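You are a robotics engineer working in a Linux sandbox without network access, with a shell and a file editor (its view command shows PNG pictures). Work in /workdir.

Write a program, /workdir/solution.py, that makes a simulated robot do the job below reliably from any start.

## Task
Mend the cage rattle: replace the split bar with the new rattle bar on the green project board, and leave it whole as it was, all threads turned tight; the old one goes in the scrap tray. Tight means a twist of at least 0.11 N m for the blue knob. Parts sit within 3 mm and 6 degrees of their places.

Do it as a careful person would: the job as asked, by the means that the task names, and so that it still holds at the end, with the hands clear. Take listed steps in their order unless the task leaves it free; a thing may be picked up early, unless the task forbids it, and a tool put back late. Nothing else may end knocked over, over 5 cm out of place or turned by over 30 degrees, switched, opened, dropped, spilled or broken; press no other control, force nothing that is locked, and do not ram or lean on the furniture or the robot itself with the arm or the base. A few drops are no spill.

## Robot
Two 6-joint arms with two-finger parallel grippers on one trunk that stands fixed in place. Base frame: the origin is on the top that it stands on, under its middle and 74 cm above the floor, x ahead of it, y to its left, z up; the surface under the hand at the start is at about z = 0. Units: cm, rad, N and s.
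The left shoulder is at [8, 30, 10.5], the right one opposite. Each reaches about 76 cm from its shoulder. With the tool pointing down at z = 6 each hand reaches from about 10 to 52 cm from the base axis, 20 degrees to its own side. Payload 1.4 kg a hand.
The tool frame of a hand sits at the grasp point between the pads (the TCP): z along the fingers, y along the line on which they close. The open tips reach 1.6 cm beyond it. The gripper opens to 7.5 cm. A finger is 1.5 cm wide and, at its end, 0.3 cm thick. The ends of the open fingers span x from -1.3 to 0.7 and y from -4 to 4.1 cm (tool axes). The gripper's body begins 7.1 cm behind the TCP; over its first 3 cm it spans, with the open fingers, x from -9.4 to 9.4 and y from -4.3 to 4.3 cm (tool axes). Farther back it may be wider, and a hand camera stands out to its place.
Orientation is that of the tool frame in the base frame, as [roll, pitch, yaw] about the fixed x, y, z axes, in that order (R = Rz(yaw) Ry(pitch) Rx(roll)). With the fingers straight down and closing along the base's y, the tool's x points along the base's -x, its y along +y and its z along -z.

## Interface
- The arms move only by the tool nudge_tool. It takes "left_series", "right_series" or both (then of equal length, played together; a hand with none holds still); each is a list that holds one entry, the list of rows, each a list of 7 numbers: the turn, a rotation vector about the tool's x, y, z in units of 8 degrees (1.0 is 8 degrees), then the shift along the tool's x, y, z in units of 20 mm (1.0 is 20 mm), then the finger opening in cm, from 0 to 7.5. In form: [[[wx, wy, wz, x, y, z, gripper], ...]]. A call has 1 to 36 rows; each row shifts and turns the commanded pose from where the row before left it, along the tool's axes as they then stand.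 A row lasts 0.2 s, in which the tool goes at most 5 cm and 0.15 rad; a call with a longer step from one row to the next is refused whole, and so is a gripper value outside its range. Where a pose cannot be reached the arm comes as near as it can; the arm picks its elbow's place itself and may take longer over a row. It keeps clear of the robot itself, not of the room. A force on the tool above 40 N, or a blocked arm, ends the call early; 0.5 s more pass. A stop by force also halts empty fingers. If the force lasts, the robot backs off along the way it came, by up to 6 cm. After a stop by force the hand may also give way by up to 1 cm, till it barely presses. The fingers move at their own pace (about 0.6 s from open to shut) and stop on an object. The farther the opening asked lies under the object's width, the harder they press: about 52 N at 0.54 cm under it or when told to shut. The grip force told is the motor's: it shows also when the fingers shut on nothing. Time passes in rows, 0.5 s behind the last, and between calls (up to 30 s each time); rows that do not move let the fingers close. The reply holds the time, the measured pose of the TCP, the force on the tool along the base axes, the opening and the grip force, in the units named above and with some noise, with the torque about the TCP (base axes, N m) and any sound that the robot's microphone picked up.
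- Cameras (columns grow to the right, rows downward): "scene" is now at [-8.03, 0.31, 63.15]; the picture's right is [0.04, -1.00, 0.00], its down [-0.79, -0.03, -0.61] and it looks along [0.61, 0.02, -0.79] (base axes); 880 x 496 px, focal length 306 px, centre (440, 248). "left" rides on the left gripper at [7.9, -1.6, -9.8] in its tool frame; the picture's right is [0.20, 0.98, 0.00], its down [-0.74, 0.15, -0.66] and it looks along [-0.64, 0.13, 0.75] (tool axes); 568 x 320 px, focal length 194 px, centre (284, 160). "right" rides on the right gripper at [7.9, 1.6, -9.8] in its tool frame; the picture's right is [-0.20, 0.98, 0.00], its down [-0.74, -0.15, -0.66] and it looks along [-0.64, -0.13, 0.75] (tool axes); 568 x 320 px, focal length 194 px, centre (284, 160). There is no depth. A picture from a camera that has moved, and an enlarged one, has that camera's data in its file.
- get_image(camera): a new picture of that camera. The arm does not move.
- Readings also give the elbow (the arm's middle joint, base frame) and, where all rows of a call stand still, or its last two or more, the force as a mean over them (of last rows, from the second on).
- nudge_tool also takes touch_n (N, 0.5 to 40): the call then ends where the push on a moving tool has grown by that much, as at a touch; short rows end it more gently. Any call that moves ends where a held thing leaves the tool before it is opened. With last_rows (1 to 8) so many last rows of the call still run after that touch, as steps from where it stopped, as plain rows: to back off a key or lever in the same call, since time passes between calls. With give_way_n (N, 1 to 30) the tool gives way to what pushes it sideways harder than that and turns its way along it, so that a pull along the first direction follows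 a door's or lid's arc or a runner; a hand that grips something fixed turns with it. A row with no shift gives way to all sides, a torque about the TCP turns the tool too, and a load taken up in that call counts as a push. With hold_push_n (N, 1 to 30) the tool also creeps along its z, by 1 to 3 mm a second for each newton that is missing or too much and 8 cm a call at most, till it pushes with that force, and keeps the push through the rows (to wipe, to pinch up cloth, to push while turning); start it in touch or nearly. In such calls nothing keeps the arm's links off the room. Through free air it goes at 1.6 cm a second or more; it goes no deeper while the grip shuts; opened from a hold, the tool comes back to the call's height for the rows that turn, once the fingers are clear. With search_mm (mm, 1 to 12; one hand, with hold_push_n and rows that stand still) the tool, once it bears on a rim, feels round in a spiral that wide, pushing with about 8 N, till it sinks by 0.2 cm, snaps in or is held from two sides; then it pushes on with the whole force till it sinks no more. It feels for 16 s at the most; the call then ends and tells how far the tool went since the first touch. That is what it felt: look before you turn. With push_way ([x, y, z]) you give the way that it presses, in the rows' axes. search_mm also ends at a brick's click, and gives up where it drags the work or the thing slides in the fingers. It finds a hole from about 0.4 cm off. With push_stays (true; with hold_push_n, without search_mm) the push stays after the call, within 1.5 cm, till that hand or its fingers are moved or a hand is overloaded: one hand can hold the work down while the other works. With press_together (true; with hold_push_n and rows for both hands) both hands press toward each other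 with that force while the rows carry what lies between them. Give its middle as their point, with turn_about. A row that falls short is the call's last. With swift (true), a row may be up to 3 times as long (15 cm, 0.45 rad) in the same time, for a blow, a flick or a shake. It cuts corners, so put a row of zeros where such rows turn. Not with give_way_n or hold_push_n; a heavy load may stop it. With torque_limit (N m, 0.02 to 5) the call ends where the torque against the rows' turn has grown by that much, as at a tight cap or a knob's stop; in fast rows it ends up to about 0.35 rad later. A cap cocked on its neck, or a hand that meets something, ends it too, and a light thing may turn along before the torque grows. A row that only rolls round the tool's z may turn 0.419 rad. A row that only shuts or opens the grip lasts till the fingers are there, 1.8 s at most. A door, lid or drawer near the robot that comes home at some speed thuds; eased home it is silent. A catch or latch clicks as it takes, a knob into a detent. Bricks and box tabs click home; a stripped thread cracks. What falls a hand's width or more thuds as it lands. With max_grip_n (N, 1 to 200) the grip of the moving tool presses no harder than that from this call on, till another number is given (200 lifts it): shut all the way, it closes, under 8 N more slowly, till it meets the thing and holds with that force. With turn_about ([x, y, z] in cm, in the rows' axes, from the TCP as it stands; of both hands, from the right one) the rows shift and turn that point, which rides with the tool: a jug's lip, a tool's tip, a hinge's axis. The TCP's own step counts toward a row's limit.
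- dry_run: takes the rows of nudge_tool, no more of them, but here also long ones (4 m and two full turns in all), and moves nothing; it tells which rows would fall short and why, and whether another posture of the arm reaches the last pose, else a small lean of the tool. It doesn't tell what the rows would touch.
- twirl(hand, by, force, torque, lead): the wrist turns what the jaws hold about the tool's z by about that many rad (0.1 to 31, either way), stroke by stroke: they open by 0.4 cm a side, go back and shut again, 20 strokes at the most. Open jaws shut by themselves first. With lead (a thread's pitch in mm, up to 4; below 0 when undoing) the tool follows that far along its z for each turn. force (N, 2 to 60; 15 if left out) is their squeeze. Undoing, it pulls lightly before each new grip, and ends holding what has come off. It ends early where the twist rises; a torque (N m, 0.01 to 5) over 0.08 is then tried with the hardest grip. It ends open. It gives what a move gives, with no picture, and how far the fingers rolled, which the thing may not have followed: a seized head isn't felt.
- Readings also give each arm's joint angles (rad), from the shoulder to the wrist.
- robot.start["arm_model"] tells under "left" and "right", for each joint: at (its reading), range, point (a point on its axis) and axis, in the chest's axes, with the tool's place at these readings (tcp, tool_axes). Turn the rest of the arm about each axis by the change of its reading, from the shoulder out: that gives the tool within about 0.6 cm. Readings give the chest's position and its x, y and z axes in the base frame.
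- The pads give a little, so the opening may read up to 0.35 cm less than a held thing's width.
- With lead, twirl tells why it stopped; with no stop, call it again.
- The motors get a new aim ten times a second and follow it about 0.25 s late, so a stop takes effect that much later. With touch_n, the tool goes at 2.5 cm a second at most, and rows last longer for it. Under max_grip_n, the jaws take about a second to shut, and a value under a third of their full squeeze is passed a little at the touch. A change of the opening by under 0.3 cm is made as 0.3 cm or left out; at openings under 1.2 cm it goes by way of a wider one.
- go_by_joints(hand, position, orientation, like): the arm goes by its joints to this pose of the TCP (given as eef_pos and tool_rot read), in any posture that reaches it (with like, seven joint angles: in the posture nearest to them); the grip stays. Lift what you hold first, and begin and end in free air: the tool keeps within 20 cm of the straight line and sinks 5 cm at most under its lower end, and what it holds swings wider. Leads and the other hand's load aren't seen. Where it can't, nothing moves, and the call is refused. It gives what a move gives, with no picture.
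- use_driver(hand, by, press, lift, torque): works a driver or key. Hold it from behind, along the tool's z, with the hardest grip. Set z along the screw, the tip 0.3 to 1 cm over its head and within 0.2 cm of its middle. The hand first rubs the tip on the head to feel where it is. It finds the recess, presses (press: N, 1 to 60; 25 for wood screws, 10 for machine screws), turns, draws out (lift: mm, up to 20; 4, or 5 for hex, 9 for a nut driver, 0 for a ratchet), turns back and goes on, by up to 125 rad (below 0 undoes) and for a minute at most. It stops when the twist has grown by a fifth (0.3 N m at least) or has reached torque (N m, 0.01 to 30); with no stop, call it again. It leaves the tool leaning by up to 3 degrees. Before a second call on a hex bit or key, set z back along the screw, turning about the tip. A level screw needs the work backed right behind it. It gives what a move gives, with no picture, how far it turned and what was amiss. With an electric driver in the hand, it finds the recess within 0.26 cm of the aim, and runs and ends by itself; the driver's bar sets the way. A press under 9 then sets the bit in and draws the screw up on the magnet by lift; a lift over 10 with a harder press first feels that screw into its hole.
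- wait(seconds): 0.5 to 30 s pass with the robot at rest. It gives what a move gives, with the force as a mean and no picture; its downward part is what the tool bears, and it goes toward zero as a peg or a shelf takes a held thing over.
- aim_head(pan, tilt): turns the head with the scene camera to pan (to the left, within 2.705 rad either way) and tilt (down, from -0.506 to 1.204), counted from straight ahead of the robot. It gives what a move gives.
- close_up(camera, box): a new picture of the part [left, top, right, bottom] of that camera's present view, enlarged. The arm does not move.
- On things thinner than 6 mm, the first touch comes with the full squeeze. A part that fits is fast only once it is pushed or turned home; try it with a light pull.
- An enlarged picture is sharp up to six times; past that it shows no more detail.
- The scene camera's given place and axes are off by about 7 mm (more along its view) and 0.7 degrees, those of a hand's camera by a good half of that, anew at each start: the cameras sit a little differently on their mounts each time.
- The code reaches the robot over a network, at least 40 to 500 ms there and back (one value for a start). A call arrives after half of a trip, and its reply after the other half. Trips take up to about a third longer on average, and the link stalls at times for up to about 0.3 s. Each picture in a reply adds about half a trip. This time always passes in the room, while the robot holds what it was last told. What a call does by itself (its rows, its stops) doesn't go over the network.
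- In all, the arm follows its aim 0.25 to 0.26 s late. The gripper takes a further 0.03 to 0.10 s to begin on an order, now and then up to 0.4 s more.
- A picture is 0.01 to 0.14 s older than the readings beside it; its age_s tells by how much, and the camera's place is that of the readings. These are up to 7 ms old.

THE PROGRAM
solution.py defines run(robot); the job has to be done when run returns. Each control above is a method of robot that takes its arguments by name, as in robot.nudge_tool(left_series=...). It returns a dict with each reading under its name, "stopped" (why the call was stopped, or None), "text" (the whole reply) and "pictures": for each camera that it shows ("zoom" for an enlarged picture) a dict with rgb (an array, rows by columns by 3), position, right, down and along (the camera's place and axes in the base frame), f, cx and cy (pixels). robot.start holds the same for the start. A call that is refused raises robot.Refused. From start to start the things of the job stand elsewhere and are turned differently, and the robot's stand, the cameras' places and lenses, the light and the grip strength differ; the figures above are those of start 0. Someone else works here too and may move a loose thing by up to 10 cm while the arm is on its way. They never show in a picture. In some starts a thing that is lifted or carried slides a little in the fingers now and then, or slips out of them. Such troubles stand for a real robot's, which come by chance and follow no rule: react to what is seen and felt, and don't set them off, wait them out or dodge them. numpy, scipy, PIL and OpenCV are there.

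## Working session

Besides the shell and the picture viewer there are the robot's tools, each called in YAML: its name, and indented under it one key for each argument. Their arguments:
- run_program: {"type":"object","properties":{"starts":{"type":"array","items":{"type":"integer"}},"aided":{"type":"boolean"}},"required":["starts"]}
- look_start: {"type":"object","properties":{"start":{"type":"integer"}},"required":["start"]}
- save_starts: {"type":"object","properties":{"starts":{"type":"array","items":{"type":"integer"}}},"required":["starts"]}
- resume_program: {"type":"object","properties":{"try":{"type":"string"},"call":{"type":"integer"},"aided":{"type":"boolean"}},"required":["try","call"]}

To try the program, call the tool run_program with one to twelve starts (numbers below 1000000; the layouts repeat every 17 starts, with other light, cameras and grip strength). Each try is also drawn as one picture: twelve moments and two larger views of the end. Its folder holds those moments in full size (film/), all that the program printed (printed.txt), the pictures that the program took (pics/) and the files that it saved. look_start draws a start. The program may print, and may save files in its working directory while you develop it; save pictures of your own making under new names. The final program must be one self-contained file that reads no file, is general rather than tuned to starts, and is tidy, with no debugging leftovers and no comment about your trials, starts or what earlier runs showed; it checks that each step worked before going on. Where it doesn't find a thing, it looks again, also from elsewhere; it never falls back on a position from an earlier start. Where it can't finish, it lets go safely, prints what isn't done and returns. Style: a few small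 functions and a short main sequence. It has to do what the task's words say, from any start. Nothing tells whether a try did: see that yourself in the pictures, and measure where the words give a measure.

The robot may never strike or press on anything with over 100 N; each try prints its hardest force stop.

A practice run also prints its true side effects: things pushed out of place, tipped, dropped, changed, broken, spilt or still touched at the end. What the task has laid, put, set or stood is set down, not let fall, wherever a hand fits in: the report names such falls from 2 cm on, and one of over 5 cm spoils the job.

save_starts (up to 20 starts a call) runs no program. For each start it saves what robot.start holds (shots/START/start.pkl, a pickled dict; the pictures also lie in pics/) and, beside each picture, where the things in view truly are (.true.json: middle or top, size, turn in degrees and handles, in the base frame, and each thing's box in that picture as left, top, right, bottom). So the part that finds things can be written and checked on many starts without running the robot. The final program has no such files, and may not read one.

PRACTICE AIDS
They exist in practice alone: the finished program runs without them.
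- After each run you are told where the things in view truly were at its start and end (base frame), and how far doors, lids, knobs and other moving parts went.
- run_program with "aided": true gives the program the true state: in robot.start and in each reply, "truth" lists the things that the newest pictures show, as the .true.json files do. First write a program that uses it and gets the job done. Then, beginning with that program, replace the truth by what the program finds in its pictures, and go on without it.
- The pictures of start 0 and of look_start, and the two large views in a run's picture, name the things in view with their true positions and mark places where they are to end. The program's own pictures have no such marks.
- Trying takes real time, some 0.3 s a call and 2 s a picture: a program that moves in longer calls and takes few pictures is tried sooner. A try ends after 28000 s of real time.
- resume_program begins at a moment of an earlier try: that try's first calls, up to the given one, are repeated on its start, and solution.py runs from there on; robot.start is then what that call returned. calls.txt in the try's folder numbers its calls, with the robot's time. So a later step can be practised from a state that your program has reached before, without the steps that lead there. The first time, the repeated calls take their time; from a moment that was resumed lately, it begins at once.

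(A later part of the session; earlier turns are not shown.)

run_program:
  starts: [39,40,41,42,43,44,45,46,47,48,51,54]
  aided: true

```text
start 39: the program ran to its end; ended at 1145 s after 588 calls; force stops 0; side effects: none; picture: runs/057_start39/film.png
truly, at the start (base frame, cm): red rattle ring middle [38.5, 2.0, 3.0], turned 90.0 degrees; rattle bar middle [39.3, 4.6, 4.8], turned 90.0 degrees; rattle bar middle [36.3, 3.6, 4.8], turned 90.0 degrees; rattle bar middle [36.3, 0.4, 4.8], turned 90.0 degrees; rattle bar middle [38.5, 15.0, 4.4], turned 90.0 degrees; rattle top middle [38.5, 2.0, 8.7], turned 90.0 degrees; blue knob middle [38.5, 2.0, 11.1], turned 90.0 degrees; rattle scrap top [38.5, -12.5, 1.2], turned 90.0 degrees; scrap tray middle [38.5, -12.5, 1.9], turned 90.0 degrees; pink t-shirt middle [23.9, 50.7, 3.2], its own corners (two of the hem, then the upper outer ends) [[34.1, 53.4, 0.2], [25.2, 54.9, 0.1], [16.6, 57.9, 0.3], [27.7, 41.4, 0.1]], the middle of its top edge [14.3, 47.3, 0.9], 23% lying open; rattle foot middle [38.5, 2.0, 5.7], turned 90.0 degrees; green project board middle [38.5, 2.0, 1.2], turned 90.0 degrees
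truly, at the end (base frame, cm): red rattle ring middle [38.9, 2.0, 3.0], turned 91.0 degrees; yellow rattle ring middle [38.9, 2.0, 4.5], turned 91.0 degrees; rattle bar middle [40.0, 4.4, 4.8], turned 101.0 degrees; rattle bar middle [37.0, 3.8, 4.8], turned 84.0 degrees; rattle bar middle [36.6, 0.6, 4.8], turned 87.0 degrees; rattle bar middle [39.4, -0.7, 4.8], turned 79.0 degrees; rattle top middle [38.9, 1.9, 8.7], turned 75.0 degrees; blue knob middle [38.9, 2.0, 11.2], turned -134.0 degrees; split bar middle [38.1, -12.8, 1.7], turned 117.0 degrees; rattle scrap top [38.6, -12.6, 1.2], turned 90.0 degrees; scrap tray middle [38.6, -12.6, 1.9], turned 90.0 degrees; pink t-shirt middle [23.9, 50.7, 3.2], its own corners (two of the hem, then the upper outer ends) [[34.1, 53.4, 0.2], [25.2, 54.9, 0.1], [16.6, 57.9, 0.3], [27.7, 41.4, 0.1]], the middle of its top edge [14.3, 47.3, 0.9], 23% lying open; rattle foot middle [38.9, 2.0, 5.7], turned 91.0 degrees; green project board middle [38.6, 1.9, 1.2], turned 90.0 degrees
The rattle is mended, its knob is tight and the split bar lies in the scrap tray.

start 40: the program ran to its end; ended at 1122 s after 664 calls; force stops 0; side effects: none; picture: runs/057_start40/film.png
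truly, at the start (base frame, cm): rattle bar middle [31.3, -1.4, 4.8], turned 90.0 degrees; rattle bar middle [31.3, -4.6, 4.8], turned 90.0 degrees; rattle bar middle [33.5, 10.0, 4.4], turned 90.0 degrees; rattle top middle [33.5, -3.0, 8.7], turned 90.0 degrees; blue knob middle [33.5, -3.0, 11.1], turned 90.0 degrees; rattle scrap top [33.5, -17.5, 1.2], turned 90.0 degrees; scrap tray middle [33.5, -17.5, 1.9], turned 90.0 degrees; pink t-shirt middle [18.9, 45.7, 3.2], its own corners (two of the hem, then the upper outer ends) [[29.1, 48.4, 0.2], [20.2, 49.9, 0.1], [11.6, 52.9, 0.3], [22.7, 36.4, 0.1]], the middle of its top edge [9.3, 42.3, 0.9], 23% lying open; rattle foot middle [33.5, -3.0, 5.7], turned 90.0 degrees; green project board middle [33.5, -3.0, 1.2], turned 90.0 degrees
truly, at the end (base frame, cm): red rattle ring middle [34.6, -3.3, 3.0], turned 89.0 degrees; rattle bar middle [35.5, -0.8, 4.8], turned 85.0 degrees; rattle bar middle [32.5, -1.7, 4.8], turned 91.0 degrees; rattle bar middle [32.4, -4.9, 4.8], turned 89.0 degrees; rattle bar middle [35.4, -5.9, 4.8], turned 87.0 degrees; rattle top middle [34.6, -3.4, 8.7], turned 88.0 degrees; blue knob middle [34.6, -3.3, 11.1], turned 98.0 degrees; split bar middle [34.1, -17.4, 1.7], turned 115.0 degrees; rattle scrap top [34.0, -17.7, 1.2], turned 90.0 degrees; scrap tray middle [34.0, -17.7, 1.9], turned 90.0 degrees; pink t-shirt middle [18.9, 45.7, 3.2], its own corners (two of the hem, then the upper outer ends) [[29.1, 48.4, 0.2], [20.2, 49.9, 0.1], [11.6, 52.9, 0.3], [22.7, 36.4, 0.1]], the middle of its top edge [9.3, 42.3, 0.9], 23% lying open; rattle foot middle [34.6, -3.3, 5.7], turned 89.0 degrees; green project board middle [34.0, -3.2, 1.2], turned 90.0 degrees
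The rattle is mended, its knob is tight and the split bar lies in the scrap tray.

start 41: the program ran to its end; ended at 1113 s after 652 calls; force stops 0; side effects: none; picture: runs/057_start41/film.png
truly, at the start (base frame, cm): red rattle ring middle [38.5, 2.0, 3.0], turned 90.0 degrees; rattle bar middle [39.3, 4.6, 4.8], turned 90.0 degrees; rattle bar middle [36.3, 3.6, 4.8], turned 90.0 degrees; rattle bar middle [36.3, 0.4, 4.8], turned 90.0 degrees; rattle bar middle [38.5, 15.0, 4.4], turned 90.0 degrees; rattle top middle [38.5, 2.0, 8.7], turned 90.0 degrees; blue knob middle [38.5, 2.0, 11.1], turned 90.0 degrees; rattle scrap top [38.5, -12.5, 1.2], turned 90.0 degrees; scrap tray middle [38.5, -12.5, 1.9], turned 90.0 degrees; pink t-shirt middle [23.9, 50.7, 3.2], its own corners (two of the hem, then the upper outer ends) [[34.1, 53.4, 0.2], [25.2, 54.9, 0.1], [16.6, 57.9, 0.3], [27.7, 41.4, 0.1]], the middle of its top edge [14.3, 47.3, 0.9], 23% lying open; rattle foot middle [38.5, 2.0, 5.7], turned 90.0 degrees; green project board middle [38.5, 2.0, 1.2], turned 90.0 degrees
truly, at the end (base frame, cm): red rattle ring middle [39.2, 1.7, 3.0], turned 83.0 degrees; yellow rattle ring middle [39.2, 1.7, 4.5], turned 83.0 degrees; rattle bar middle [40.3, 4.1, 4.8], turned 83.0 degrees; rattle bar middle [37.3, 3.5, 4.8], turned 88.0 degrees; rattle bar middle [36.9, 0.3, 4.8], turned 81.0 degrees; rattle bar middle [39.8, -0.9, 4.8], turned 88.0 degrees; rattle top middle [39.3, 1.7, 8.7], turned 84.0 degrees; blue knob middle [39.3, 1.7, 11.1], turned 138.0 degrees; split bar middle [38.4, -12.6, 1.7], turned 119.0 degrees; rattle scrap top [38.7, -12.5, 1.2], turned 90.0 degrees; scrap tray middle [38.7, -12.5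, 1.9], turned 90.0 degrees; pink t-shirt middle [23.9, 50.7, 3.2], its own corners (two of the hem, then the upper outer ends) [[34.1, 53.4, 0.2], [25.2, 54.9, 0.1], [16.6, 57.9, 0.3], [27.7, 41.4, 0.1]], the middle of its top edge [14.3, 47.3, 0.9], 23% lying open; rattle foot middle [39.3, 1.7, 5.7], turned 84.0 degrees; green project board middle [38.7, 2.0, 1.2], turned 90.0 degrees
The rattle is mended, its knob is tight and the split bar lies in the scrap tray.

start 42: the program ran to its end; ended at 1007 s after 672 calls; force stops 0; side effects: none; picture: runs/057_start42/film.png
truly, at the start (base frame, cm): red rattle ring middle [33.5, -3.0, 3.0], turned 90.0 degrees; rattle bar middle [31.3, -1.4, 4.8], turned 90.0 degrees; rattle bar middle [31.3, -4.6, 4.8], turned 90.0 degrees; rattle bar middle [33.5, 10.0, 4.4], turned 90.0 degrees; rattle top middle [33.5, -3.0, 8.7], turned 90.0 degrees; blue knob middle [33.5, -3.0, 11.1], turned 90.0 degrees; rattle scrap top [33.5, -17.5, 1.2], turned 90.0 degrees; scrap tray middle [33.5, -17.5, 1.9], turned 90.0 degrees; pink t-shirt middle [18.9, 45.7, 3.2], its own corners (two of the hem, then the upper outer ends) [[29.1, 48.4, 0.2], [20.2, 49.9, 0.1], [11.6, 52.9, 0.3], [22.7, 36.4, 0.1]], the middle of its top edge [9.3, 42.3, 0.9], 23% lying open; rattle foot middle [33.5, -3.0, 5.7], turned 90.0 degrees; green project board middle [33.5, -3.0, 1.2], turned 90.0 degrees
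truly, at the end (base frame, cm): red rattle ring middle [34.8, -3.3, 3.0], turned 94.0 degrees; rattle bar middle [35.7, -0.8, 4.8], turned 69.0 degrees; rattle bar middle [32.7, -1.8, 4.8], turned 73.0 degrees; rattle bar middle [32.7, -5.0, 4.8], turned 71.0 degrees; rattle bar middle [35.7, -5.9, 4.8], turned 57.0 degrees; rattle top middle [34.9, -3.4, 8.7], turned 90.0 degrees; blue knob middle [34.9, -3.4, 11.1], turned 129.0 degrees; split bar middle [33.6, -17.6, 1.7], turned 113.0 degrees; rattle scrap top [34.1, -17.4, 1.2], turned 90.0 degrees; scrap tray middle [34.1, -17.4, 1.9], turned 90.0 degrees; pink t-shirt middle [18.9, 45.7, 3.2], its own corners (two of the hem, then the upper outer ends) [[29.1, 48.4, 0.2], [20.2, 49.9, 0.1], [11.6, 52.9, 0.3], [22.7, 36.4, 0.1]], the middle of its top edge [9.3, 42.3, 0.9], 23% lying open; rattle foot middle [34.9, -3.4, 5.7], turned 90.0 degrees; green project board middle [34.1, -2.9, 1.2], turned 90.0 degrees
The rattle is mended, its knob is tight and the split bar lies in the scrap tray.

start 43: the program ran to its end; ended at 978 s after 684 calls; force stops 0; side effects: none; picture: runs/057_start43/film.png
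truly, at the start (base frame, cm): red rattle ring middle [38.5, 2.0, 3.0], turned 90.0 degrees; rattle bar middle [39.3, 4.6, 4.8], turned 90.0 degrees; rattle bar middle [36.3, 3.6, 4.8], turned 90.0 degrees; rattle bar middle [36.3, 0.4, 4.8], turned 90.0 degrees; rattle bar middle [38.5, 15.0, 4.4], turned 90.0 degrees; rattle top middle [38.5, 2.0, 8.7], turned 90.0 degrees; blue knob middle [38.5, 2.0, 11.1], turned 90.0 degrees; rattle scrap top [38.5, -12.5, 1.2], turned 90.0 degrees; scrap tray middle [38.5, -12.5, 1.9], turned 90.0 degrees; pink t-shirt middle [23.9, 50.7, 3.2], its own corners (two of the hem, then the upper outer ends) [[34.1, 53.4, 0.2], [25.2, 54.9, 0.1], [16.6, 57.9, 0.3], [27.7, 41.4, 0.1]], the middle of its top edge [14.3, 47.3, 0.9], 23% lying open; rattle foot middle [38.5, 2.0, 5.7], turned 90.0 degrees; green project board middle [38.5, 2.0, 1.2], turned 90.0 degrees
truly, at the end (base frame, cm): red rattle ring middle [39.6, 1.7, 3.0], turned 90.0 degrees; yellow rattle ring middle [39.6, 1.6, 4.5], turned 90.0 degrees; rattle bar middle [40.4, 4.2, 4.8], turned 94.0 degrees; rattle bar middle [37.4, 3.3, 4.8], turned 89.0 degrees; rattle bar middle [37.4, 0.1, 4.8], turned 86.0 degrees; rattle bar middle [40.4, -0.8, 4.8], turned 89.0 degrees; rattle top middle [39.6, 1.7, 8.7], turned 90.0 degrees; blue knob middle [39.6, 1.7, 11.1], turned 108.0 degrees; split bar middle [38.1, -13.0, 1.7], turned 117.0 degrees; rattle scrap top [38.8, -12.6, 1.2], turned 90.0 degrees; pink t-shirt middle [23.9, 50.7, 3.2], its own corners (two of the hem, then the upper outer ends) [[34.1, 53.4, 0.2], [25.2, 54.9, 0.1], [16.6, 57.9, 0.3], [27.7, 41.4, 0.1]], the middle of its top edge [14.3, 47.3, 0.9], 23% lying open; scrap tray middle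 [38.8, -12.6, 1.9], turned 90.0 degrees; rattle foot middle [39.6, 1.7, 5.7], turned 91.0 degrees; green project board middle [38.9, 1.8, 1.2], turned 90.0 degrees; coloured pencil middle [-8.1, -51.1, 9.0], turned 20.0 degrees
The rattle is mended, its knob is tight and the split bar lies in the scrap tray.

start 44: the program ran to its end; ended at 1244 s after 659 calls; force stops 0; side effects: none; picture: runs/057_start44/film.png
truly, at the start (base frame, cm): red rattle ring middle [33.5, -3.0, 3.0], turned 90.0 degrees; rattle bar middle [31.3, -1.4, 4.8], turned 90.0 degrees; rattle bar middle [31.3, -4.6, 4.8], turned 90.0 degrees; rattle bar middle [33.5, 10.0, 4.4], turned 90.0 degrees; rattle top middle [33.5, -3.0, 8.7], turned 90.0 degrees; blue knob middle [33.5, -3.0, 11.1], turned 90.0 degrees; rattle scrap top [33.5, -17.5, 1.2], turned 90.0 degrees; scrap tray middle [33.5, -17.5, 1.9], turned 90.0 degrees; pink t-shirt middle [18.9, 45.7, 3.2], its own corners (two of the hem, then the upper outer ends) [[29.1, 48.4, 0.2], [20.2, 49.9, 0.1], [11.6, 52.9, 0.3], [22.7, 36.4, 0.1]], the middle of its top edge [9.3, 42.3, 0.9], 23% lying open; rattle foot middle [33.5, -3.0, 5.7], turned 90.0 degrees; green project board middle [33.5, -3.0, 1.2], turned 90.0 degrees
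truly, at the end (base frame, cm): red rattle ring middle [34.6, -3.3, 3.0], turned 87.0 degrees; rattle bar middle [35.6, -0.8, 4.8], turned 88.0 degrees; rattle bar middle [32.6, -1.6, 4.8], turned 90.0 degrees; rattle bar middle [32.4, -4.7, 4.8], turned 89.0 degrees; rattle bar middle [35.3, -5.9, 4.8], turned 87.0 degrees; rattle top middle [34.6, -3.3, 8.7], turned 86.0 degrees; blue knob middle [34.6, -3.3, 11.1], turned 125.0 degrees; split bar middle [33.2, -17.9, 1.7], turned 115.0 degrees; rattle scrap top [34.0, -17.6, 1.2], turned 90.0 degrees; scrap tray middle [34.0, -17.6, 1.9], turned 90.0 degrees; pink t-shirt middle [18.9, 45.7, 3.2], its own corners (two of the hem, then the upper outer ends) [[29.1, 48.4, 0.2], [20.2, 49.9, 0.1], [11.6, 52.9, 0.3], [22.7, 36.4, 0.1]], the middle of its top edge [9.3, 42.3, 0.9], 23% lying open; rattle foot middle [34.6, -3.3, 5.7], turned 87.0 degrees; green project board middle [34.0, -3.1, 1.2], turned 90.0 degrees
The rattle is mended, its knob is tight and the split bar lies in the scrap tray.

start 45: the program ran to its end; ended at 1210 s after 667 calls; force stops 0; side effects: none; picture: runs/057_start45/film.png
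truly, at the start (base frame, cm): rattle bar middle [39.3, 4.6, 4.8], turned 90.0 degrees; rattle bar middle [36.3, 3.6, 4.8], turned 90.0 degrees; rattle bar middle [36.3, 0.4, 4.8], turned 90.0 degrees; rattle bar middle [38.5, 15.0, 4.4], turned 90.0 degrees; rattle top middle [38.5, 2.0, 8.7], turned 90.0 degrees; blue knob middle [38.5, 2.0, 11.1], turned 90.0 degrees; rattle scrap top [38.5, -12.5, 1.2], turned 90.0 degrees; scrap tray middle [38.5, -12.5, 1.9], turned 90.0 degrees; pink t-shirt middle [23.9, 50.7, 3.2], its own corners (two of the hem, then the upper outer ends) [[34.1, 53.4, 0.2], [25.2, 54.9, 0.1], [16.6, 57.9, 0.3], [27.7, 41.4, 0.1]], the middle of its top edge [14.3, 47.3, 0.9], 23% lying open; rattle foot middle [38.5, 2.0, 5.7], turned 90.0 degrees; green project board middle [38.5, 2.0, 1.2], turned 90.0 degrees
truly, at the end (base frame, cm): red rattle ring middle [39.8, 1.8, 3.0], turned 88.0 degrees; yellow rattle ring middle [39.8, 1.8, 4.5], turned 88.0 degrees; rattle bar middle [40.7, 4.3, 4.8], turned 89.0 degrees; rattle bar middle [37.7, 3.5, 4.8], turned 84.0 degrees; rattle bar middle [37.6, 0.3, 4.8], turned 86.0 degrees; rattle bar middle [40.5, -0.8, 4.8], turned 87.0 degrees; rattle top middle [39.8, 1.8, 8.7], turned 87.0 degrees; blue knob middle [39.8, 1.8, 11.1], turned 90.0 degrees; split bar middle [38.5, -12.9, 1.7], turned 119.0 degrees; rattle scrap top [39.0, -12.6, 1.2], turned 90.0 degrees; scrap tray middle [39.0, -12.6, 1.9], turned 90.0 degrees; pink t-shirt middle [23.9, 50.7, 3.2], its own corners (two of the hem, then the upper outer ends) [[34.1, 53.4, 0.2], [25.2, 54.9, 0.1], [16.6, 57.9, 0.3], [27.7, 41.4, 0.1]], the middle of its top edge [14.3, 47.3, 0.9], 23% lying open; rattle foot middle [39.8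, 1.8, 5.7], turned 88.0 degrees; green project board middle [39.0, 1.9, 1.2], turned 90.0 degrees
The rattle is mended, its knob is tight and the split bar lies in the scrap tray.

start 46: the program ran to its end; ended at 959 s after 660 calls; force stops 0; side effects: none; picture: runs/057_start46/film.png
truly, at the start (base frame, cm): red rattle ring middle [38.5, 2.0, 3.0], turned 90.0 degrees; rattle bar middle [39.3, 4.6, 4.8], turned 90.0 degrees; rattle bar middle [36.3, 3.6, 4.8], turned 90.0 degrees; rattle bar middle [36.3, 0.4, 4.8], turned 90.0 degrees; rattle bar middle [38.5, 15.0, 4.4], turned 90.0 degrees; rattle top middle [38.5, 2.0, 8.7], turned 90.0 degrees; blue knob middle [38.5, 2.0, 11.1], turned 90.0 degrees; rattle scrap top [38.5, -12.5, 1.2], turned 90.0 degrees; scrap tray middle [38.5, -12.5, 1.9], turned 90.0 degrees; pink t-shirt middle [23.9, 50.7, 3.2], its own corners (two of the hem, then the upper outer ends) [[34.1, 53.4, 0.2], [25.2, 54.9, 0.1], [16.6, 57.9, 0.3], [27.7, 41.4, 0.1]], the middle of its top edge [14.3, 47.3, 0.9], 23% lying open; rattle foot middle [38.5, 2.0, 5.7], turned 90.0 degrees; green project board middle [38.5, 2.0, 1.2], turned 90.0 degrees
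truly, at the end (base frame, cm): red rattle ring middle [39.2, 2.0, 3.0], turned 91.0 degrees; rattle bar middle [39.9, 4.6, 4.8], turned 89.0 degrees; rattle bar middle [36.9, 3.5, 4.8], turned 100.0 degrees; rattle bar middle [37.0, 0.3, 4.8], turned 95.0 degrees; rattle bar middle [40.1, -0.6, 4.8], turned 96.0 degrees; rattle top middle [39.2, 2.0, 8.7], turned 92.0 degrees; blue knob middle [39.1, 2.0, 11.1], turned 102.0 degrees; split bar middle [38.5, -12.7, 1.7], turned 118.0 degrees; rattle scrap top [38.7, -12.6, 1.2], turned 90.0 degrees; scrap tray middle [38.7, -12.6, 1.9], turned 90.0 degrees; pink t-shirt middle [23.9, 50.7, 3.2], its own corners (two of the hem, then the upper outer ends) [[34.1, 53.4, 0.2], [25.2, 54.9, 0.1], [16.6, 57.9, 0.3], [27.7, 41.4, 0.1]], the middle of its top edge [14.3, 47.3, 0.9], 23% lying open; rattle foot middle [39.1, 2.0, 5.7], turned 93.0 degrees; green project board middle [38.8, 2.0, 1.2], turned 90.0 degrees; coloured pencil middle [-8.1, -51.1, 9.0], turned 20.0 degrees
The rattle is mended, its knob is tight and the split bar lies in the scrap tray.

start 47: the program ran to its end; ended at 945 s after 632 calls; force stops 0; side effects: none; picture: runs/057_start47/film.png
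truly, at the start (base frame, cm): red rattle ring middle [38.5, 2.0, 3.0], turned 90.0 degrees; rattle bar middle [39.3, 4.6, 4.8], turned 90.0 degrees; rattle bar middle [36.3, 3.6, 4.8], turned 90.0 degrees; rattle bar middle [36.3, 0.4, 4.8], turned 90.0 degrees; rattle bar middle [38.5, 15.0, 4.4], turned 90.0 degrees; rattle top middle [38.5, 2.0, 8.7], turned 90.0 degrees; blue knob middle [38.5, 2.0, 11.1], turned 90.0 degrees; split bar middle [41.2, 2.0, 4.8], turned 90.0 degrees; rattle scrap top [38.5, -12.5, 1.2], turned 90.0 degrees; scrap tray middle [38.5, -12.5, 1.9], turned 90.0 degrees; pink t-shirt middle [23.9, 50.7, 3.2], its own corners (two of the hem, then the upper outer ends) [[34.1, 53.4, 0.2], [25.2, 54.9, 0.1], [16.6, 57.9, 0.3], [27.7, 41.4, 0.1]], the middle of its top edge [14.3, 47.3, 0.9], 23% lying open; rattle foot middle [38.5, 2.0, 5.7], turned 90.0 degrees; green project board middle [38.5, 2.0, 1.2], turned 90.0 degrees
truly, at the end (base frame, cm): red rattle ring middle [38.9, 1.9, 3.0], turned 95.0 degrees; yellow rattle ring middle [38.9, 1.9, 4.5], turned 95.0 degrees; rattle bar middle [39.7, 4.5, 4.8], turned 100.0 degrees; rattle bar middle [36.8, 3.4, 4.8], turned 96.0 degrees; rattle bar middle [36.9, 0.2, 4.8], turned 94.0 degrees; rattle bar middle [39.9, -0.7, 4.8], turned 91.0 degrees; rattle top middle [39.0, 1.9, 8.7], turned 89.0 degrees; blue knob middle [39.0, 1.9, 11.1], turned -115.0 degrees; split bar middle [39.0, -12.3, 1.7], turned 118.0 degrees; rattle scrap top [38.7, -12.4, 1.2], turned 90.0 degrees; scrap tray middle [38.7, -12.4, 1.9], turned 90.0 degrees; pink t-shirt middle [23.9, 50.7, 3.2], its own corners (two of the hem, then the upper outer ends) [[34.1, 53.4, 0.2], [25.2, 54.9, 0.1],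 [16.6, 57.9, 0.3], [27.7, 41.4, 0.1]], the middle of its top edge [14.3, 47.3, 0.9], 23% lying open; rattle foot middle [39.0, 1.9, 5.7], turned 96.0 degrees; green project board middle [38.8, 2.1, 1.2], turned 90.0 degrees
The rattle is mended, its knob is tight and the split bar lies in the scrap tray.

start 48: the program ran to its end; ended at 1023 s after 663 calls; force stops 0; side effects: none; picture: runs/057_start48/film.png
truly, at the start (base frame, cm): red rattle ring middle [38.5, 2.0, 3.0], turned 90.0 degrees; rattle bar middle [39.3, 4.6, 4.8], turned 90.0 degrees; rattle bar middle [36.3, 3.6, 4.8], turned 90.0 degrees; rattle bar middle [36.3, 0.4, 4.8], turned 90.0 degrees; rattle bar middle [38.5, 15.0, 4.4], turned 90.0 degrees; rattle top middle [38.5, 2.0, 8.7], turned 90.0 degrees; blue knob middle [38.5, 2.0, 11.1], turned 90.0 degrees; rattle scrap top [38.5, -12.5, 1.2], turned 90.0 degrees; scrap tray middle [38.5, -12.5, 1.9], turned 90.0 degrees; pink t-shirt middle [23.9, 50.7, 3.2], its own corners (two of the hem, then the upper outer ends) [[34.1, 53.4, 0.2], [25.2, 54.9, 0.1], [16.6, 57.9, 0.3], [27.7, 41.4, 0.1]], the middle of its top edge [14.3, 47.3, 0.9], 23% lying open; rattle foot middle [38.5, 2.0, 5.7], turned 90.0 degrees; green project board middle [38.5, 2.0, 1.2], turned 90.0 degrees
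truly, at the end (base frame, cm): red rattle ring middle [38.9, 1.7, 3.0], turned 88.0 degrees; rattle bar middle [39.5, 4.2, 4.8], turned 84.0 degrees; rattle bar middle [36.5, 3.2, 4.8], turned 77.0 degrees; rattle bar middle [36.6, 0.0, 4.8], turned 85.0 degrees; rattle bar middle [39.6, -0.9, 4.8], turned 83.0 degrees; rattle top middle [38.7, 1.6, 8.7], turned 91.0 degrees; blue knob middle [38.8, 1.6, 11.1], turned 158.0 degrees; split bar middle [38.0, -12.8, 1.7], turned 119.0 degrees; rattle scrap top [38.6, -12.6, 1.2], turned 90.0 degrees; pink t-shirt middle [23.9, 50.7, 3.2], its own corners (two of the hem, then the upper outer ends) [[34.1, 53.4, 0.2], [25.2, 54.9, 0.1], [16.6, 57.9, 0.3], [27.7, 41.4, 0.1]], the middle of its top edge [14.3, 47.3, 0.9], 23% lying open; scrap tray middle [38.6, -12.6, 1.9], turned 90.0 degrees; rattle foot middle [38.8, 1.6, 5.7], turned 91.0 degrees; green project board middle [38.6, 1.9, 1.2], turned 90.0 degrees; coloured pencil middle [-8.1, -51.1, 9.0], turned 20.0 degrees
The rattle is mended, its knob is tight and the split bar lies in the scrap tray.

start 51: the program ran to its end; ended at 1140 s after 633 calls; force stops 0; side effects: none; picture: runs/057_start51/film.png
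truly, at the start (base frame, cm): rattle bar middle [26.3, 3.6, 4.8], turned 90.0 degrees; rattle bar middle [26.3, 0.4, 4.8], turned 90.0 degrees; rattle bar middle [28.5, 15.0, 4.4], turned 90.0 degrees; rattle top middle [28.5, 2.0, 8.7], turned 90.0 degrees; blue knob middle [28.5, 2.0, 11.1], turned 90.0 degrees; rattle scrap top [28.5, -12.5, 1.2], turned 90.0 degrees; scrap tray middle [28.5, -12.5, 1.9], turned 90.0 degrees; rattle foot middle [28.5, 2.0, 5.7], turned 90.0 degrees; green project board middle [28.5, 2.0, 1.2], turned 90.0 degrees
truly, at the end (base frame, cm): red rattle ring middle [28.9, 1.8, 3.0], turned 91.0 degrees; rattle bar middle [29.8, 4.4, 4.8], turned 88.0 degrees; rattle bar middle [26.8, 3.4, 4.8], turned 88.0 degrees; rattle bar middle [26.8, 0.3, 4.8], turned 89.0 degrees; rattle bar middle [29.8, -0.7, 4.8], turned 90.0 degrees; rattle top middle [28.9, 1.8, 8.7], turned 90.0 degrees; blue knob middle [28.9, 1.9, 11.1], turned 135.0 degrees; split bar middle [28.2, -12.7, 1.7], turned 126.0 degrees; rattle scrap top [28.7, -12.4, 1.2], turned 90.0 degrees; scrap tray middle [28.7, -12.4, 1.9], turned 90.0 degrees; pink t-shirt middle [13.9, 50.7, 3.2], its own corners (two of the hem, then the upper outer ends) [[24.1, 53.4, 0.2], [15.2, 54.9, 0.1], [6.6, 57.9, 0.3], [17.7, 41.4, 0.1]], the middle of its top edge [4.3, 47.3, 0.9], 23% lying open; rattle foot middle [28.9, 1.9, 5.7], turned 90.0 degrees; green project board middle [28.7, 2.1, 1.2], turned 90.0 degrees
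The rattle is mended, its knob is tight and the split bar lies in the scrap tray.

start 54: the program ran to its end; ended at 1629 s after 859 calls; force stops 0; side effects: none; picture: runs/057_start54/film.png
truly, at the start (base frame, cm): rattle bar middle [26.3, 3.6, 4.8], turned 90.0 degrees; rattle bar middle [26.3, 0.4, 4.8], turned 90.0 degrees; rattle bar middle [28.5, 15.0, 4.4], turned 90.0 degrees; rattle top middle [28.5, 2.0, 8.7], turned 90.0 degrees; blue knob middle [28.5, 2.0, 11.1], turned 90.0 degrees; rattle scrap top [28.5, -12.5, 1.2], turned 90.0 degrees; scrap tray middle [28.5, -12.5, 1.9], turned 90.0 degrees; rattle foot middle [28.5, 2.0, 5.7], turned 90.0 degrees; green project board middle [28.5, 2.0, 1.2], turned 90.0 degrees; pink t-shirt middle [13.9, 50.7, 3.2], its own corners (two of the hem, then the upper outer ends) [[24.1, 53.4, 0.2], [15.2, 54.9, 0.1], [6.6, 57.9, 0.3], [17.7, 41.4, 0.1]], the middle of its top edge [4.3, 47.3, 0.9], 23% lying open
truly, at the end (base frame, cm): red rattle ring middle [29.2, 1.8, 3.0], turned 86.0 degrees; rattle bar middle [27.1, 3.5, 4.8], turned 87.0 degrees; rattle bar middle [26.9, 0.4, 4.8], turned 88.0 degrees; rattle bar middle [29.8, -0.8, 4.8], turned 85.0 degrees; rattle top middle [29.2, 1.8, 8.7], turned 85.0 degrees; blue knob middle [29.2, 1.8, 11.1], turned 104.0 degrees; split bar middle [29.0, -12.5, 1.7], turned 130.0 degrees; rattle scrap top [28.7, -12.6, 1.2], turned 90.0 degrees; scrap tray middle [28.7, -12.6, 1.9], turned 90.0 degrees; pink t-shirt middle [13.9, 50.7, 3.2], its own corners (two of the hem, then the upper outer ends) [[24.1, 53.4, 0.2], [15.2, 54.9, 0.1], [6.6, 57.9, 0.3], [17.7, 41.4, 0.1]], the middle of its top edge [4.3, 47.3,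 0.9], 23% lying open; rattle foot middle [29.2, 1.8, 5.7], turned 86.0 degrees; green project board middle [28.8, 1.9, 1.2], turned 90.0 degrees
While trying to take the knob off: the right hand has no hold on the foot.
While trying to stand the new bar in the free socket: the left arm was stopped on its way (stopped in row 10 (left hand): the held thing left the tool; the commanded pose is now the measured one).
While trying to stand the new bar in the free socket: the new bar has fallen over.
The rattle is mended, its knob is tight and the split bar lies in the scrap tray.
```

```bash
cd /workdir/runs; awk '/CHECKPOINT put_top_back/{f=1} f' 057_start39/log.txt | grep -E 'RISE|SNUG|GAP|TRUTH|stopped|HOME' | cut -c1-200; echo; for s in 40 41 42; do awk '/CHECKPOINT put_top_back/{f=1} f' 057_start$s/log.txt | grep -E 'RISE' | awk '{printf "%s ",$3}'; echo; done; grep RISE 057_start39/log.txt | head -20| awk '{printf "%s ",$3}'
```

```text
HOME [-0.04  0.01  0.59]
TRUTH home red ring [38.36  1.31  2.8 ] y95 t0; yellow ring [38.36  1.31  4.3 ] y95 t0; bar [38.96  4.01  4.7 ] y95 t0; bar [36.06  2.71  4.7 ] y95 t0; bar [36.36 -0.39  4.7 ] y91 t0; bar [39.46 -1.09
GAP 0.5 [38.4   1.29 10.58] [38.37  1.28  7.38] [0.1 0.1] [38.47  1.32 10.55]
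RISE 2.32 0.547
TRUTH stroke top [38.36  1.31  8.6 ] y95 t0; blue knob [38.36  1.31 11.6 ] y-65 t0; foot [38.36  1.31  5.6 ] y95 t0
RISE 2.33 0.518
TRUTH stroke top [38.36  1.31  8.6 ] y94 t0; blue knob [38.36  1.31 11.5 ] y178 t0; foot [38.36  1.31  5.6 ] y95 t0
RISE 2.32 0.488
TRUTH stroke top [38.36  1.31  8.6 ] y94 t0; blue knob [38.36  1.31 11.5 ] y57 t0; foot [38.36  1.31  5.6 ] y95 t0
RISE 2.32 0.452
TRUTH stroke top [38.36  1.31  8.6 ] y94 t0; blue knob [38.36  1.31 11.5 ] y-65 t0; foot [38.36  1.31  5.6 ] y95 t0
RISE 2.32 0.423
TRUTH stroke top [38.36  1.31  8.6 ] y94 t0; blue knob [38.36  1.31 11.4 ] y-171 t0; foot [38.36  1.31  5.6 ] y95 t0
RISE 2.32 0.38
TRUTH stroke top [38.36  1.31  8.6 ] y94 t0; blue knob [38.36  1.31 11.4 ] y56 t0; foot [38.36  1.31  5.6 ] y95 t0
RISE 2.33 0.348
TRUTH stroke top [38.36  1.31  8.6 ] y94 t0; blue knob [38.36  1.31 11.4 ] y-66 t0; foot [38.36  1.31  5.6 ] y95 t0
RISE 2.33 0.317
TRUTH stroke top [38.36  1.31  8.6 ] y94 t0; blue knob [38.36  1.31 11.3 ] y177 t0; foot [38.36  1.31  5.6 ] y95 t0
RISE 2.33 0.281
TRUTH stroke top [38.36  1.31  8.6 ] y94 t0; blue knob [38.36  1.31 11.3 ] y57 t0; foot [38.36  1.31  5.6 ] y95 t0
RISE 2.34 0.24
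TRUTH stroke top [38.36  1.31  8.6 ] y94 t0; blue knob [38.36  1.31 11.3 ] y-63 t0; foot [38.36  1.31  5.6 ] y95 t0
RISE 2.34 0.21
TRUTH stroke top [38.46  1.31  8.6 ] y94 t0; blue knob [38.36  1.31 11.2 ] y-170 t0; foot [38.36  1.31  5.6 ] y95 t0
RISE 2.34 0.171
TRUTH stroke top [38.46  1.31  8.6 ] y94 t0; blue knob [38.36  1.31 11.2 ] y69 t0; foot [38.36  1.31  5.6 ] y95 t0
RISE 2.34 0.138
TRUTH stroke top [38.46  1.31  8.6 ] y94 t0; blue knob [38.36  1.31 11.2 ] y-49 t0; foot [38.36  1.31  5.6 ] y95 t0
RISE 2.35 0.087
TRUTH stroke top [38.46  1.31  8.6 ] y94 t0; blue knob [38.36  1.31 11.1 ] y-169 t0; foot [38.46  1.31  5.6 ] y94 t0
RISE 2.36 0.037
TRUTH stroke top [38.46  1.31  8.6 ] y94 t0; blue knob [38.46  1.31 11.1 ] y70 t0; foot [38.46  1.31  5.6 ] y94 t0
SNUG 0.08 0.01
SNUG 0.04 -0.01
SNUG 0.07 -0.02
SNUG 0.08 0.01
SNUG 0.09 0.01
SNUG 0.04 -0.01
SNUG 0.07 -0.02
SNUG 0.04 -0.02
RISE 2.37 0.033
TRUTH stroke top [38.46  1.21  8.6 ] y94 t0; blue knob [38.46  1.21 11.1 ] y39 t0; foot [38.46  1.21  5.6 ] y94 t0
SNUG 0.07 -0.02
SNUG 0.07 0.0
SNUG 0.08 0.01
SNUG 0.09 0.01
SNUG 0.1 0.02
SNUG 0.1 0.03
SNUG 0.11 0.04
SNUG 0.12 0.04
RISE 2.36 0.033
TRUTH stroke top [38.46  1.21  8.6 ] y94 t0; blue knob [38.46  1.21 11.1 ] y-6 t0; foot [38.46  1.21  5.6 ] y94 t0
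SNUG 0.07 0.02
SNUG 0.1 0.02
SNUG 0.17 0.06
SNUG 0.1 0.06
SNUG 0.14 0.04
SNUG 0.11 0.04
SNUG 0.1 0.03
SNUG 0.14 0.04
RISE 2.35 0.045
TRUTH stroke top [38.56  1.21  8.6 ] y83 t0; blue knob [38.46  1.21 11.1 ] y-51 t0; foot [38.46  1.21  5.6 ] y94 t0
SNUG 0.14 0.06
SNUG 0.11 0.04
SNUG 0.11 0.02
SNUG 0.1 0.02
SNUG 0.2 0.06
SNUG 0.18 0.1
SNUG 0.18 0.08
SNUG 0.17 0.07
RISE 2.36 0.032
TRUTH stroke top [38.56  1.21  8.6 ] y78 t0; blue knob [38.46  1.21 11.1 ] y-96 t0; foot [38.46  1.21  5.6 ] y93 t0
SNUG 0.2 0.08
SNUG 0.21 0.11
SNUG 0.24 0.12
SNUG 0.3 0.17
SNUG 0.29 0.19
SNUG 0.31 0.2
SNUG 0.36 0.23
RISE 2.33 0.029
TRUTH stroke top [38.56  1.11  8.6 ] y75 t0; blue knob [38.56  1.21 11.1 ] y-134 t0; foot [38.56  1.21  5.6 ] y91 t0
TRUTH put_knob_back red ring [38.56  1.21  2.9 ] y91 t0; yellow ring [38.56  1.21  4.4 ] y91 t0; bar [39.76  3.61  4.7 ] y100 t8; bar [36.66  3.01  4.7 ] y83 t7; bar [36.26 -0.09  4.7 ] y87 t6; bar [3
TRUTH finish red ring [38.56  1.21  3.  ] y91 t0; yellow ring [38.56  1.21  4.5 ] y91 t0; bar [39.66  3.61  4.8 ] y101 t8; bar [36.66  3.01  4.8 ] y84 t7; bar [36.26 -0.19  4.8 ] y87 t6; bar [39.06 -1

0.562 0.53 0.495 0.467 0.436 0.404 0.368 0.338 0.306 0.28 0.244 0.212 0.17 0.132 0.066 0.037 0.038 0.029 0.028 0.025 0.017 0.008 0.002 
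0.539 0.515 0.488 0.455 0.416 0.387 0.354 0.327 0.29 0.25 0.215 0.18 0.148 0.08 0.038 0.033 0.033 0.022 0.019 0.016 0.005 -0.011 
0.57 0.537 0.502 0.475 0.437 0.406 0.373 0.34 0.299 0.277 0.251 0.219 0.176 0.146 0.107 0.055 0.052 0.038 0.026 0.024 0.017 0.013 -0.001 
0.013 0.03 0.065 0.097 0.166 0.189 0.211 0.268 0.302 0.324 0.365 0.399 0.426 0.446 0.477 0.509 0.554 0.588 0.547 0.518 
```

View /workdir/runs/057_start39/film.png

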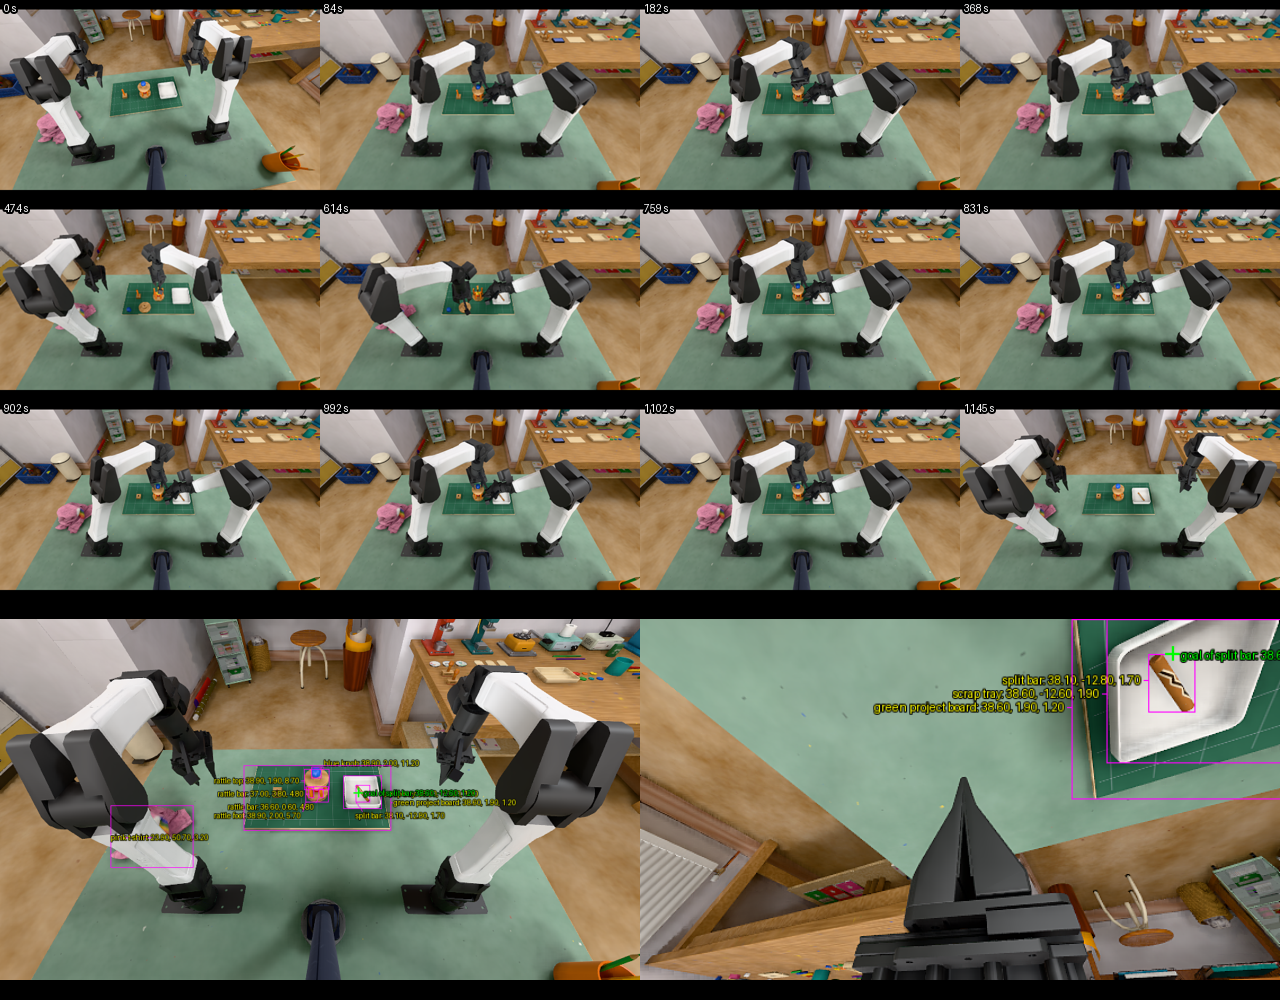

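```bash
cd /workdir; cat > dev/rack.py <<'EOF'
import re,sys,glob,numpy as np
def items(l):
    out={}
    for m in re.finditer(r'([a-z ]+?) \[([^\]]*)\] y(-?\d+) t(\d+)',l):
        out.setdefault(m.group(1).strip().split(' ')[-1] if 'split' not in m.group(1) else 'split',[]).append((np.array(m.group(2).split(),float),int(m.group(3)),int(m.group(4))))
    return out
w=lambda a:(a+36)%72-36
for run in sys.argv[1:]:
  for f in sorted(glob.glob(f'/workdir/runs/{run}*/log.txt')):
    L=open(f).read().split('\n'); s=''; after=False; tw=[]
    for l in L:
        if l.startswith('TRUTH put_top_back'):
            after=True; t=items(l[18:]); s+=' placed: top %d bars %s'%(w(t['top'][0][1]-t['foot'][0][1]),[b[2] for b in t['bar']])
        if after and l.startswith('TRUTH stroke'):
            t=items(l[12:])
            if 'top' in t and 'foot' in t: tw.append(w(t['top'][0][1]-t['foot'][0][1]))
        if l.startswith('TRUTH finish'):
            t=items(l[12:]); s+=' | end: top %d off %.2f tilt %d bars %s'%(w(t['top'][0][1]-t['foot'][0][1]),np.linalg.norm((t['top'][0][0]-t['foot'][0][0])[:2]),t['top'][0][2],[b[2] for b in t['bar']])
    print(f.split('/')[3],s,' '.join(map(str,tw[-10:])))
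EOF
python3 dev/rack.py 047 055 057
```

```text
047_start20  placed: top -1 bars [0, 0, 0, 0, 0] | end: top -1 off 0.00 tilt 0 bars [0, 0, 0, 0] -1 -1 -1 0 0 0 0 -1 -1 -1
047_start21  placed: top 0 bars [0, 0, 0, 0, 0] | end: top 0 off 0.00 tilt 0 bars [0, 0, 0, 0] 0 1 0 0 0 0 1 1 -1 0
047_start22  placed: top -1 bars [0, 0, 0, 0, 0] | end: top -2 off 0.00 tilt 0 bars [0, 0, 0, 0] 0 0 -1 -1 -1 0 0 -3 -3 -2
047_start23  placed: top -1 bars [0, 0, 0, 0, 0] | end: top 0 off 0.10 tilt 0 bars [0, 0, 0, 0] 0 0 0 -1 0 0 0 0 -1 -1
047_start24  
047_start25  placed: top 0 bars [0, 0, 0, 0, 0] | end: top 1 off 0.00 tilt 0 bars [0, 0, 0, 0] 0 0 0 0 0 0 -1 0 -1 1
047_start26  
047_start27  placed: top 0 bars [0, 0, 0, 0, 0] | end: top 0 off 0.00 tilt 0 bars [0, 0, 0, 0] 0 0 0 0 1 1 1 1 -1 0
055_start24  placed: top 0 bars [0, 0, 0, 0] | end: top 0 off 0.00 tilt 0 bars [0, 0, 0, 0, 0] 0 0 0 1 0 1 1 0 -1 -1
055_start26  placed: top 0 bars [0, 0, 0, 0, 0] | end: top 0 off 0.00 tilt 0 bars [0, 0, 0, 0] 0 0 0 0 0 0 0 0 -1 0
055_start28  placed: top 0 bars [0, 0, 0, 0, 0] | end: top 0 off 0.00 tilt 0 bars [0, 0, 0, 0, 0] 1 1 1 0 -10 1 1 1 0 0
055_start29  placed: top 0 bars [0, 0, 0, 0, 0] | end: top -1 off 0.10 tilt 0 bars [0, 0, 0, 0] 0 0 1 1 0 0 -1 -1 -2 -1
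055_start30  placed: top 1 bars [0, 0, 0, 0, 0] | end: top 0 off 0.10 tilt 0 bars [0, 0, 0, 0] 0 1 0 0 0 0 0 -1 -1 0
055_start31  placed: top -1 bars [0, 0, 0, 0, 0] | end: top -2 off 0.00 tilt 0 bars [0, 0, 0, 0] 0 0 0 0 0 0 0 -5 -5 -3
055_start32  placed: top 0 bars [0, 0, 0, 0, 0] | end: top 0 off 0.10 tilt 0 bars [0, 0, 0, 0] 0 1 0 0 0 0 1 1 0 0
055_start34  placed: top 0 bars [0, 0, 0, 0, 0] | end: top 0 off 0.10 tilt 0 bars [0, 0, 0, 0, 0] 0 0 0 0 0 0 0 0 -1 0
055_start37  placed: top 0 bars [0, 0, 0, 0, 0] | end: top 0 off 0.00 tilt 0 bars [0, 0, 0, 0] 1 0 0 0 0 1 0 0 0 -1
055_start38  placed: top 1 bars [0, 0, 0, 0, 0] | end: top -1 off 0.10 tilt 0 bars [0, 0, 0, 0] -1 -1 0 0 1 1 0 0 -1 -1
057_start39  placed: top 0 bars [0, 0, 0, 0, 0] | end: top -16 off 0.10 tilt 0 bars [8, 7, 6, 7, 8] -1 -1 -1 0 0 0 0 -11 -15 -16
057_start40  placed: top 0 bars [0, 0, 0, 0, 0] | end: top -1 off 0.10 tilt 0 bars [0, 0, 0, 0] -1 0 0 0 0 0 0 -1 -1 -1
057_start41  placed: top 0 bars [0, 0, 0, 0, 0] | end: top 0 off 0.00 tilt 0 bars [0, 0, 0, 0] 0 0 0 0 1 1 1 1 0 0
057_start42  placed: top 0 bars [0, 0, 0, 0, 0] | end: top 0 off 0.00 tilt 0 bars [0, 0, 0, 0] 0 12 0 0 0 0 0 0 -1 -1
057_start43  placed: top 1 bars [0, 0, 0, 0, 0] | end: top -1 off 0.00 tilt 0 bars [0, 0, 0, 0] 0 0 0 0 0 0 0 0 0 -1
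057_start44  placed: top -1 bars [0, 0, 0, 0, 0] | end: top -1 off 0.00 tilt 0 bars [0, 0, 0, 0] -1 -1 -1 -1 0 0 -1 -1 -2 -1
057_start45  placed: top -1 bars [0, 0, 0, 0, 0] | end: top -1 off 0.00 tilt 0 bars [0, 0, 0, 0] 0 0 0 0 0 0 -1 -1 -1 -1
057_start46  placed: top -1 bars [0, 0, 0, 0, 0] | end: top -1 off 0.10 tilt 0 bars [0, 0, 0, 0] 1 1 1 0 1 0 -1 -1 -1 -1
057_start47  placed: top 0 bars [0, 0, 0, 0, 0] | end: top -7 off 0.00 tilt 0 bars [3, 3, 2, 2] 0 0 0 0 0 0 -1 0 0 -9
057_start48  placed: top -1 bars [0, 0, 0, 0, 0] | end: top 0 off 0.10 tilt 0 bars [0, 0, 0, 0] 1 0 0 0 -4 0 1 1 -1 0
057_start51  placed: top 1 bars [0, 0, 0, 0, 0] | end: top 0 off 0.10 tilt 0 bars [0, 0, 0, 0] 1 1 1 0 0 0 1 0 0 0
057_start54  placed: top -1 bars [0, 0, 0, 0, 180] | end: top -1 off 0.00 tilt 0 bars [0, 0, 0, 0] -1 0 0 -1 -1 -1 -1 -2 -2 -1
```

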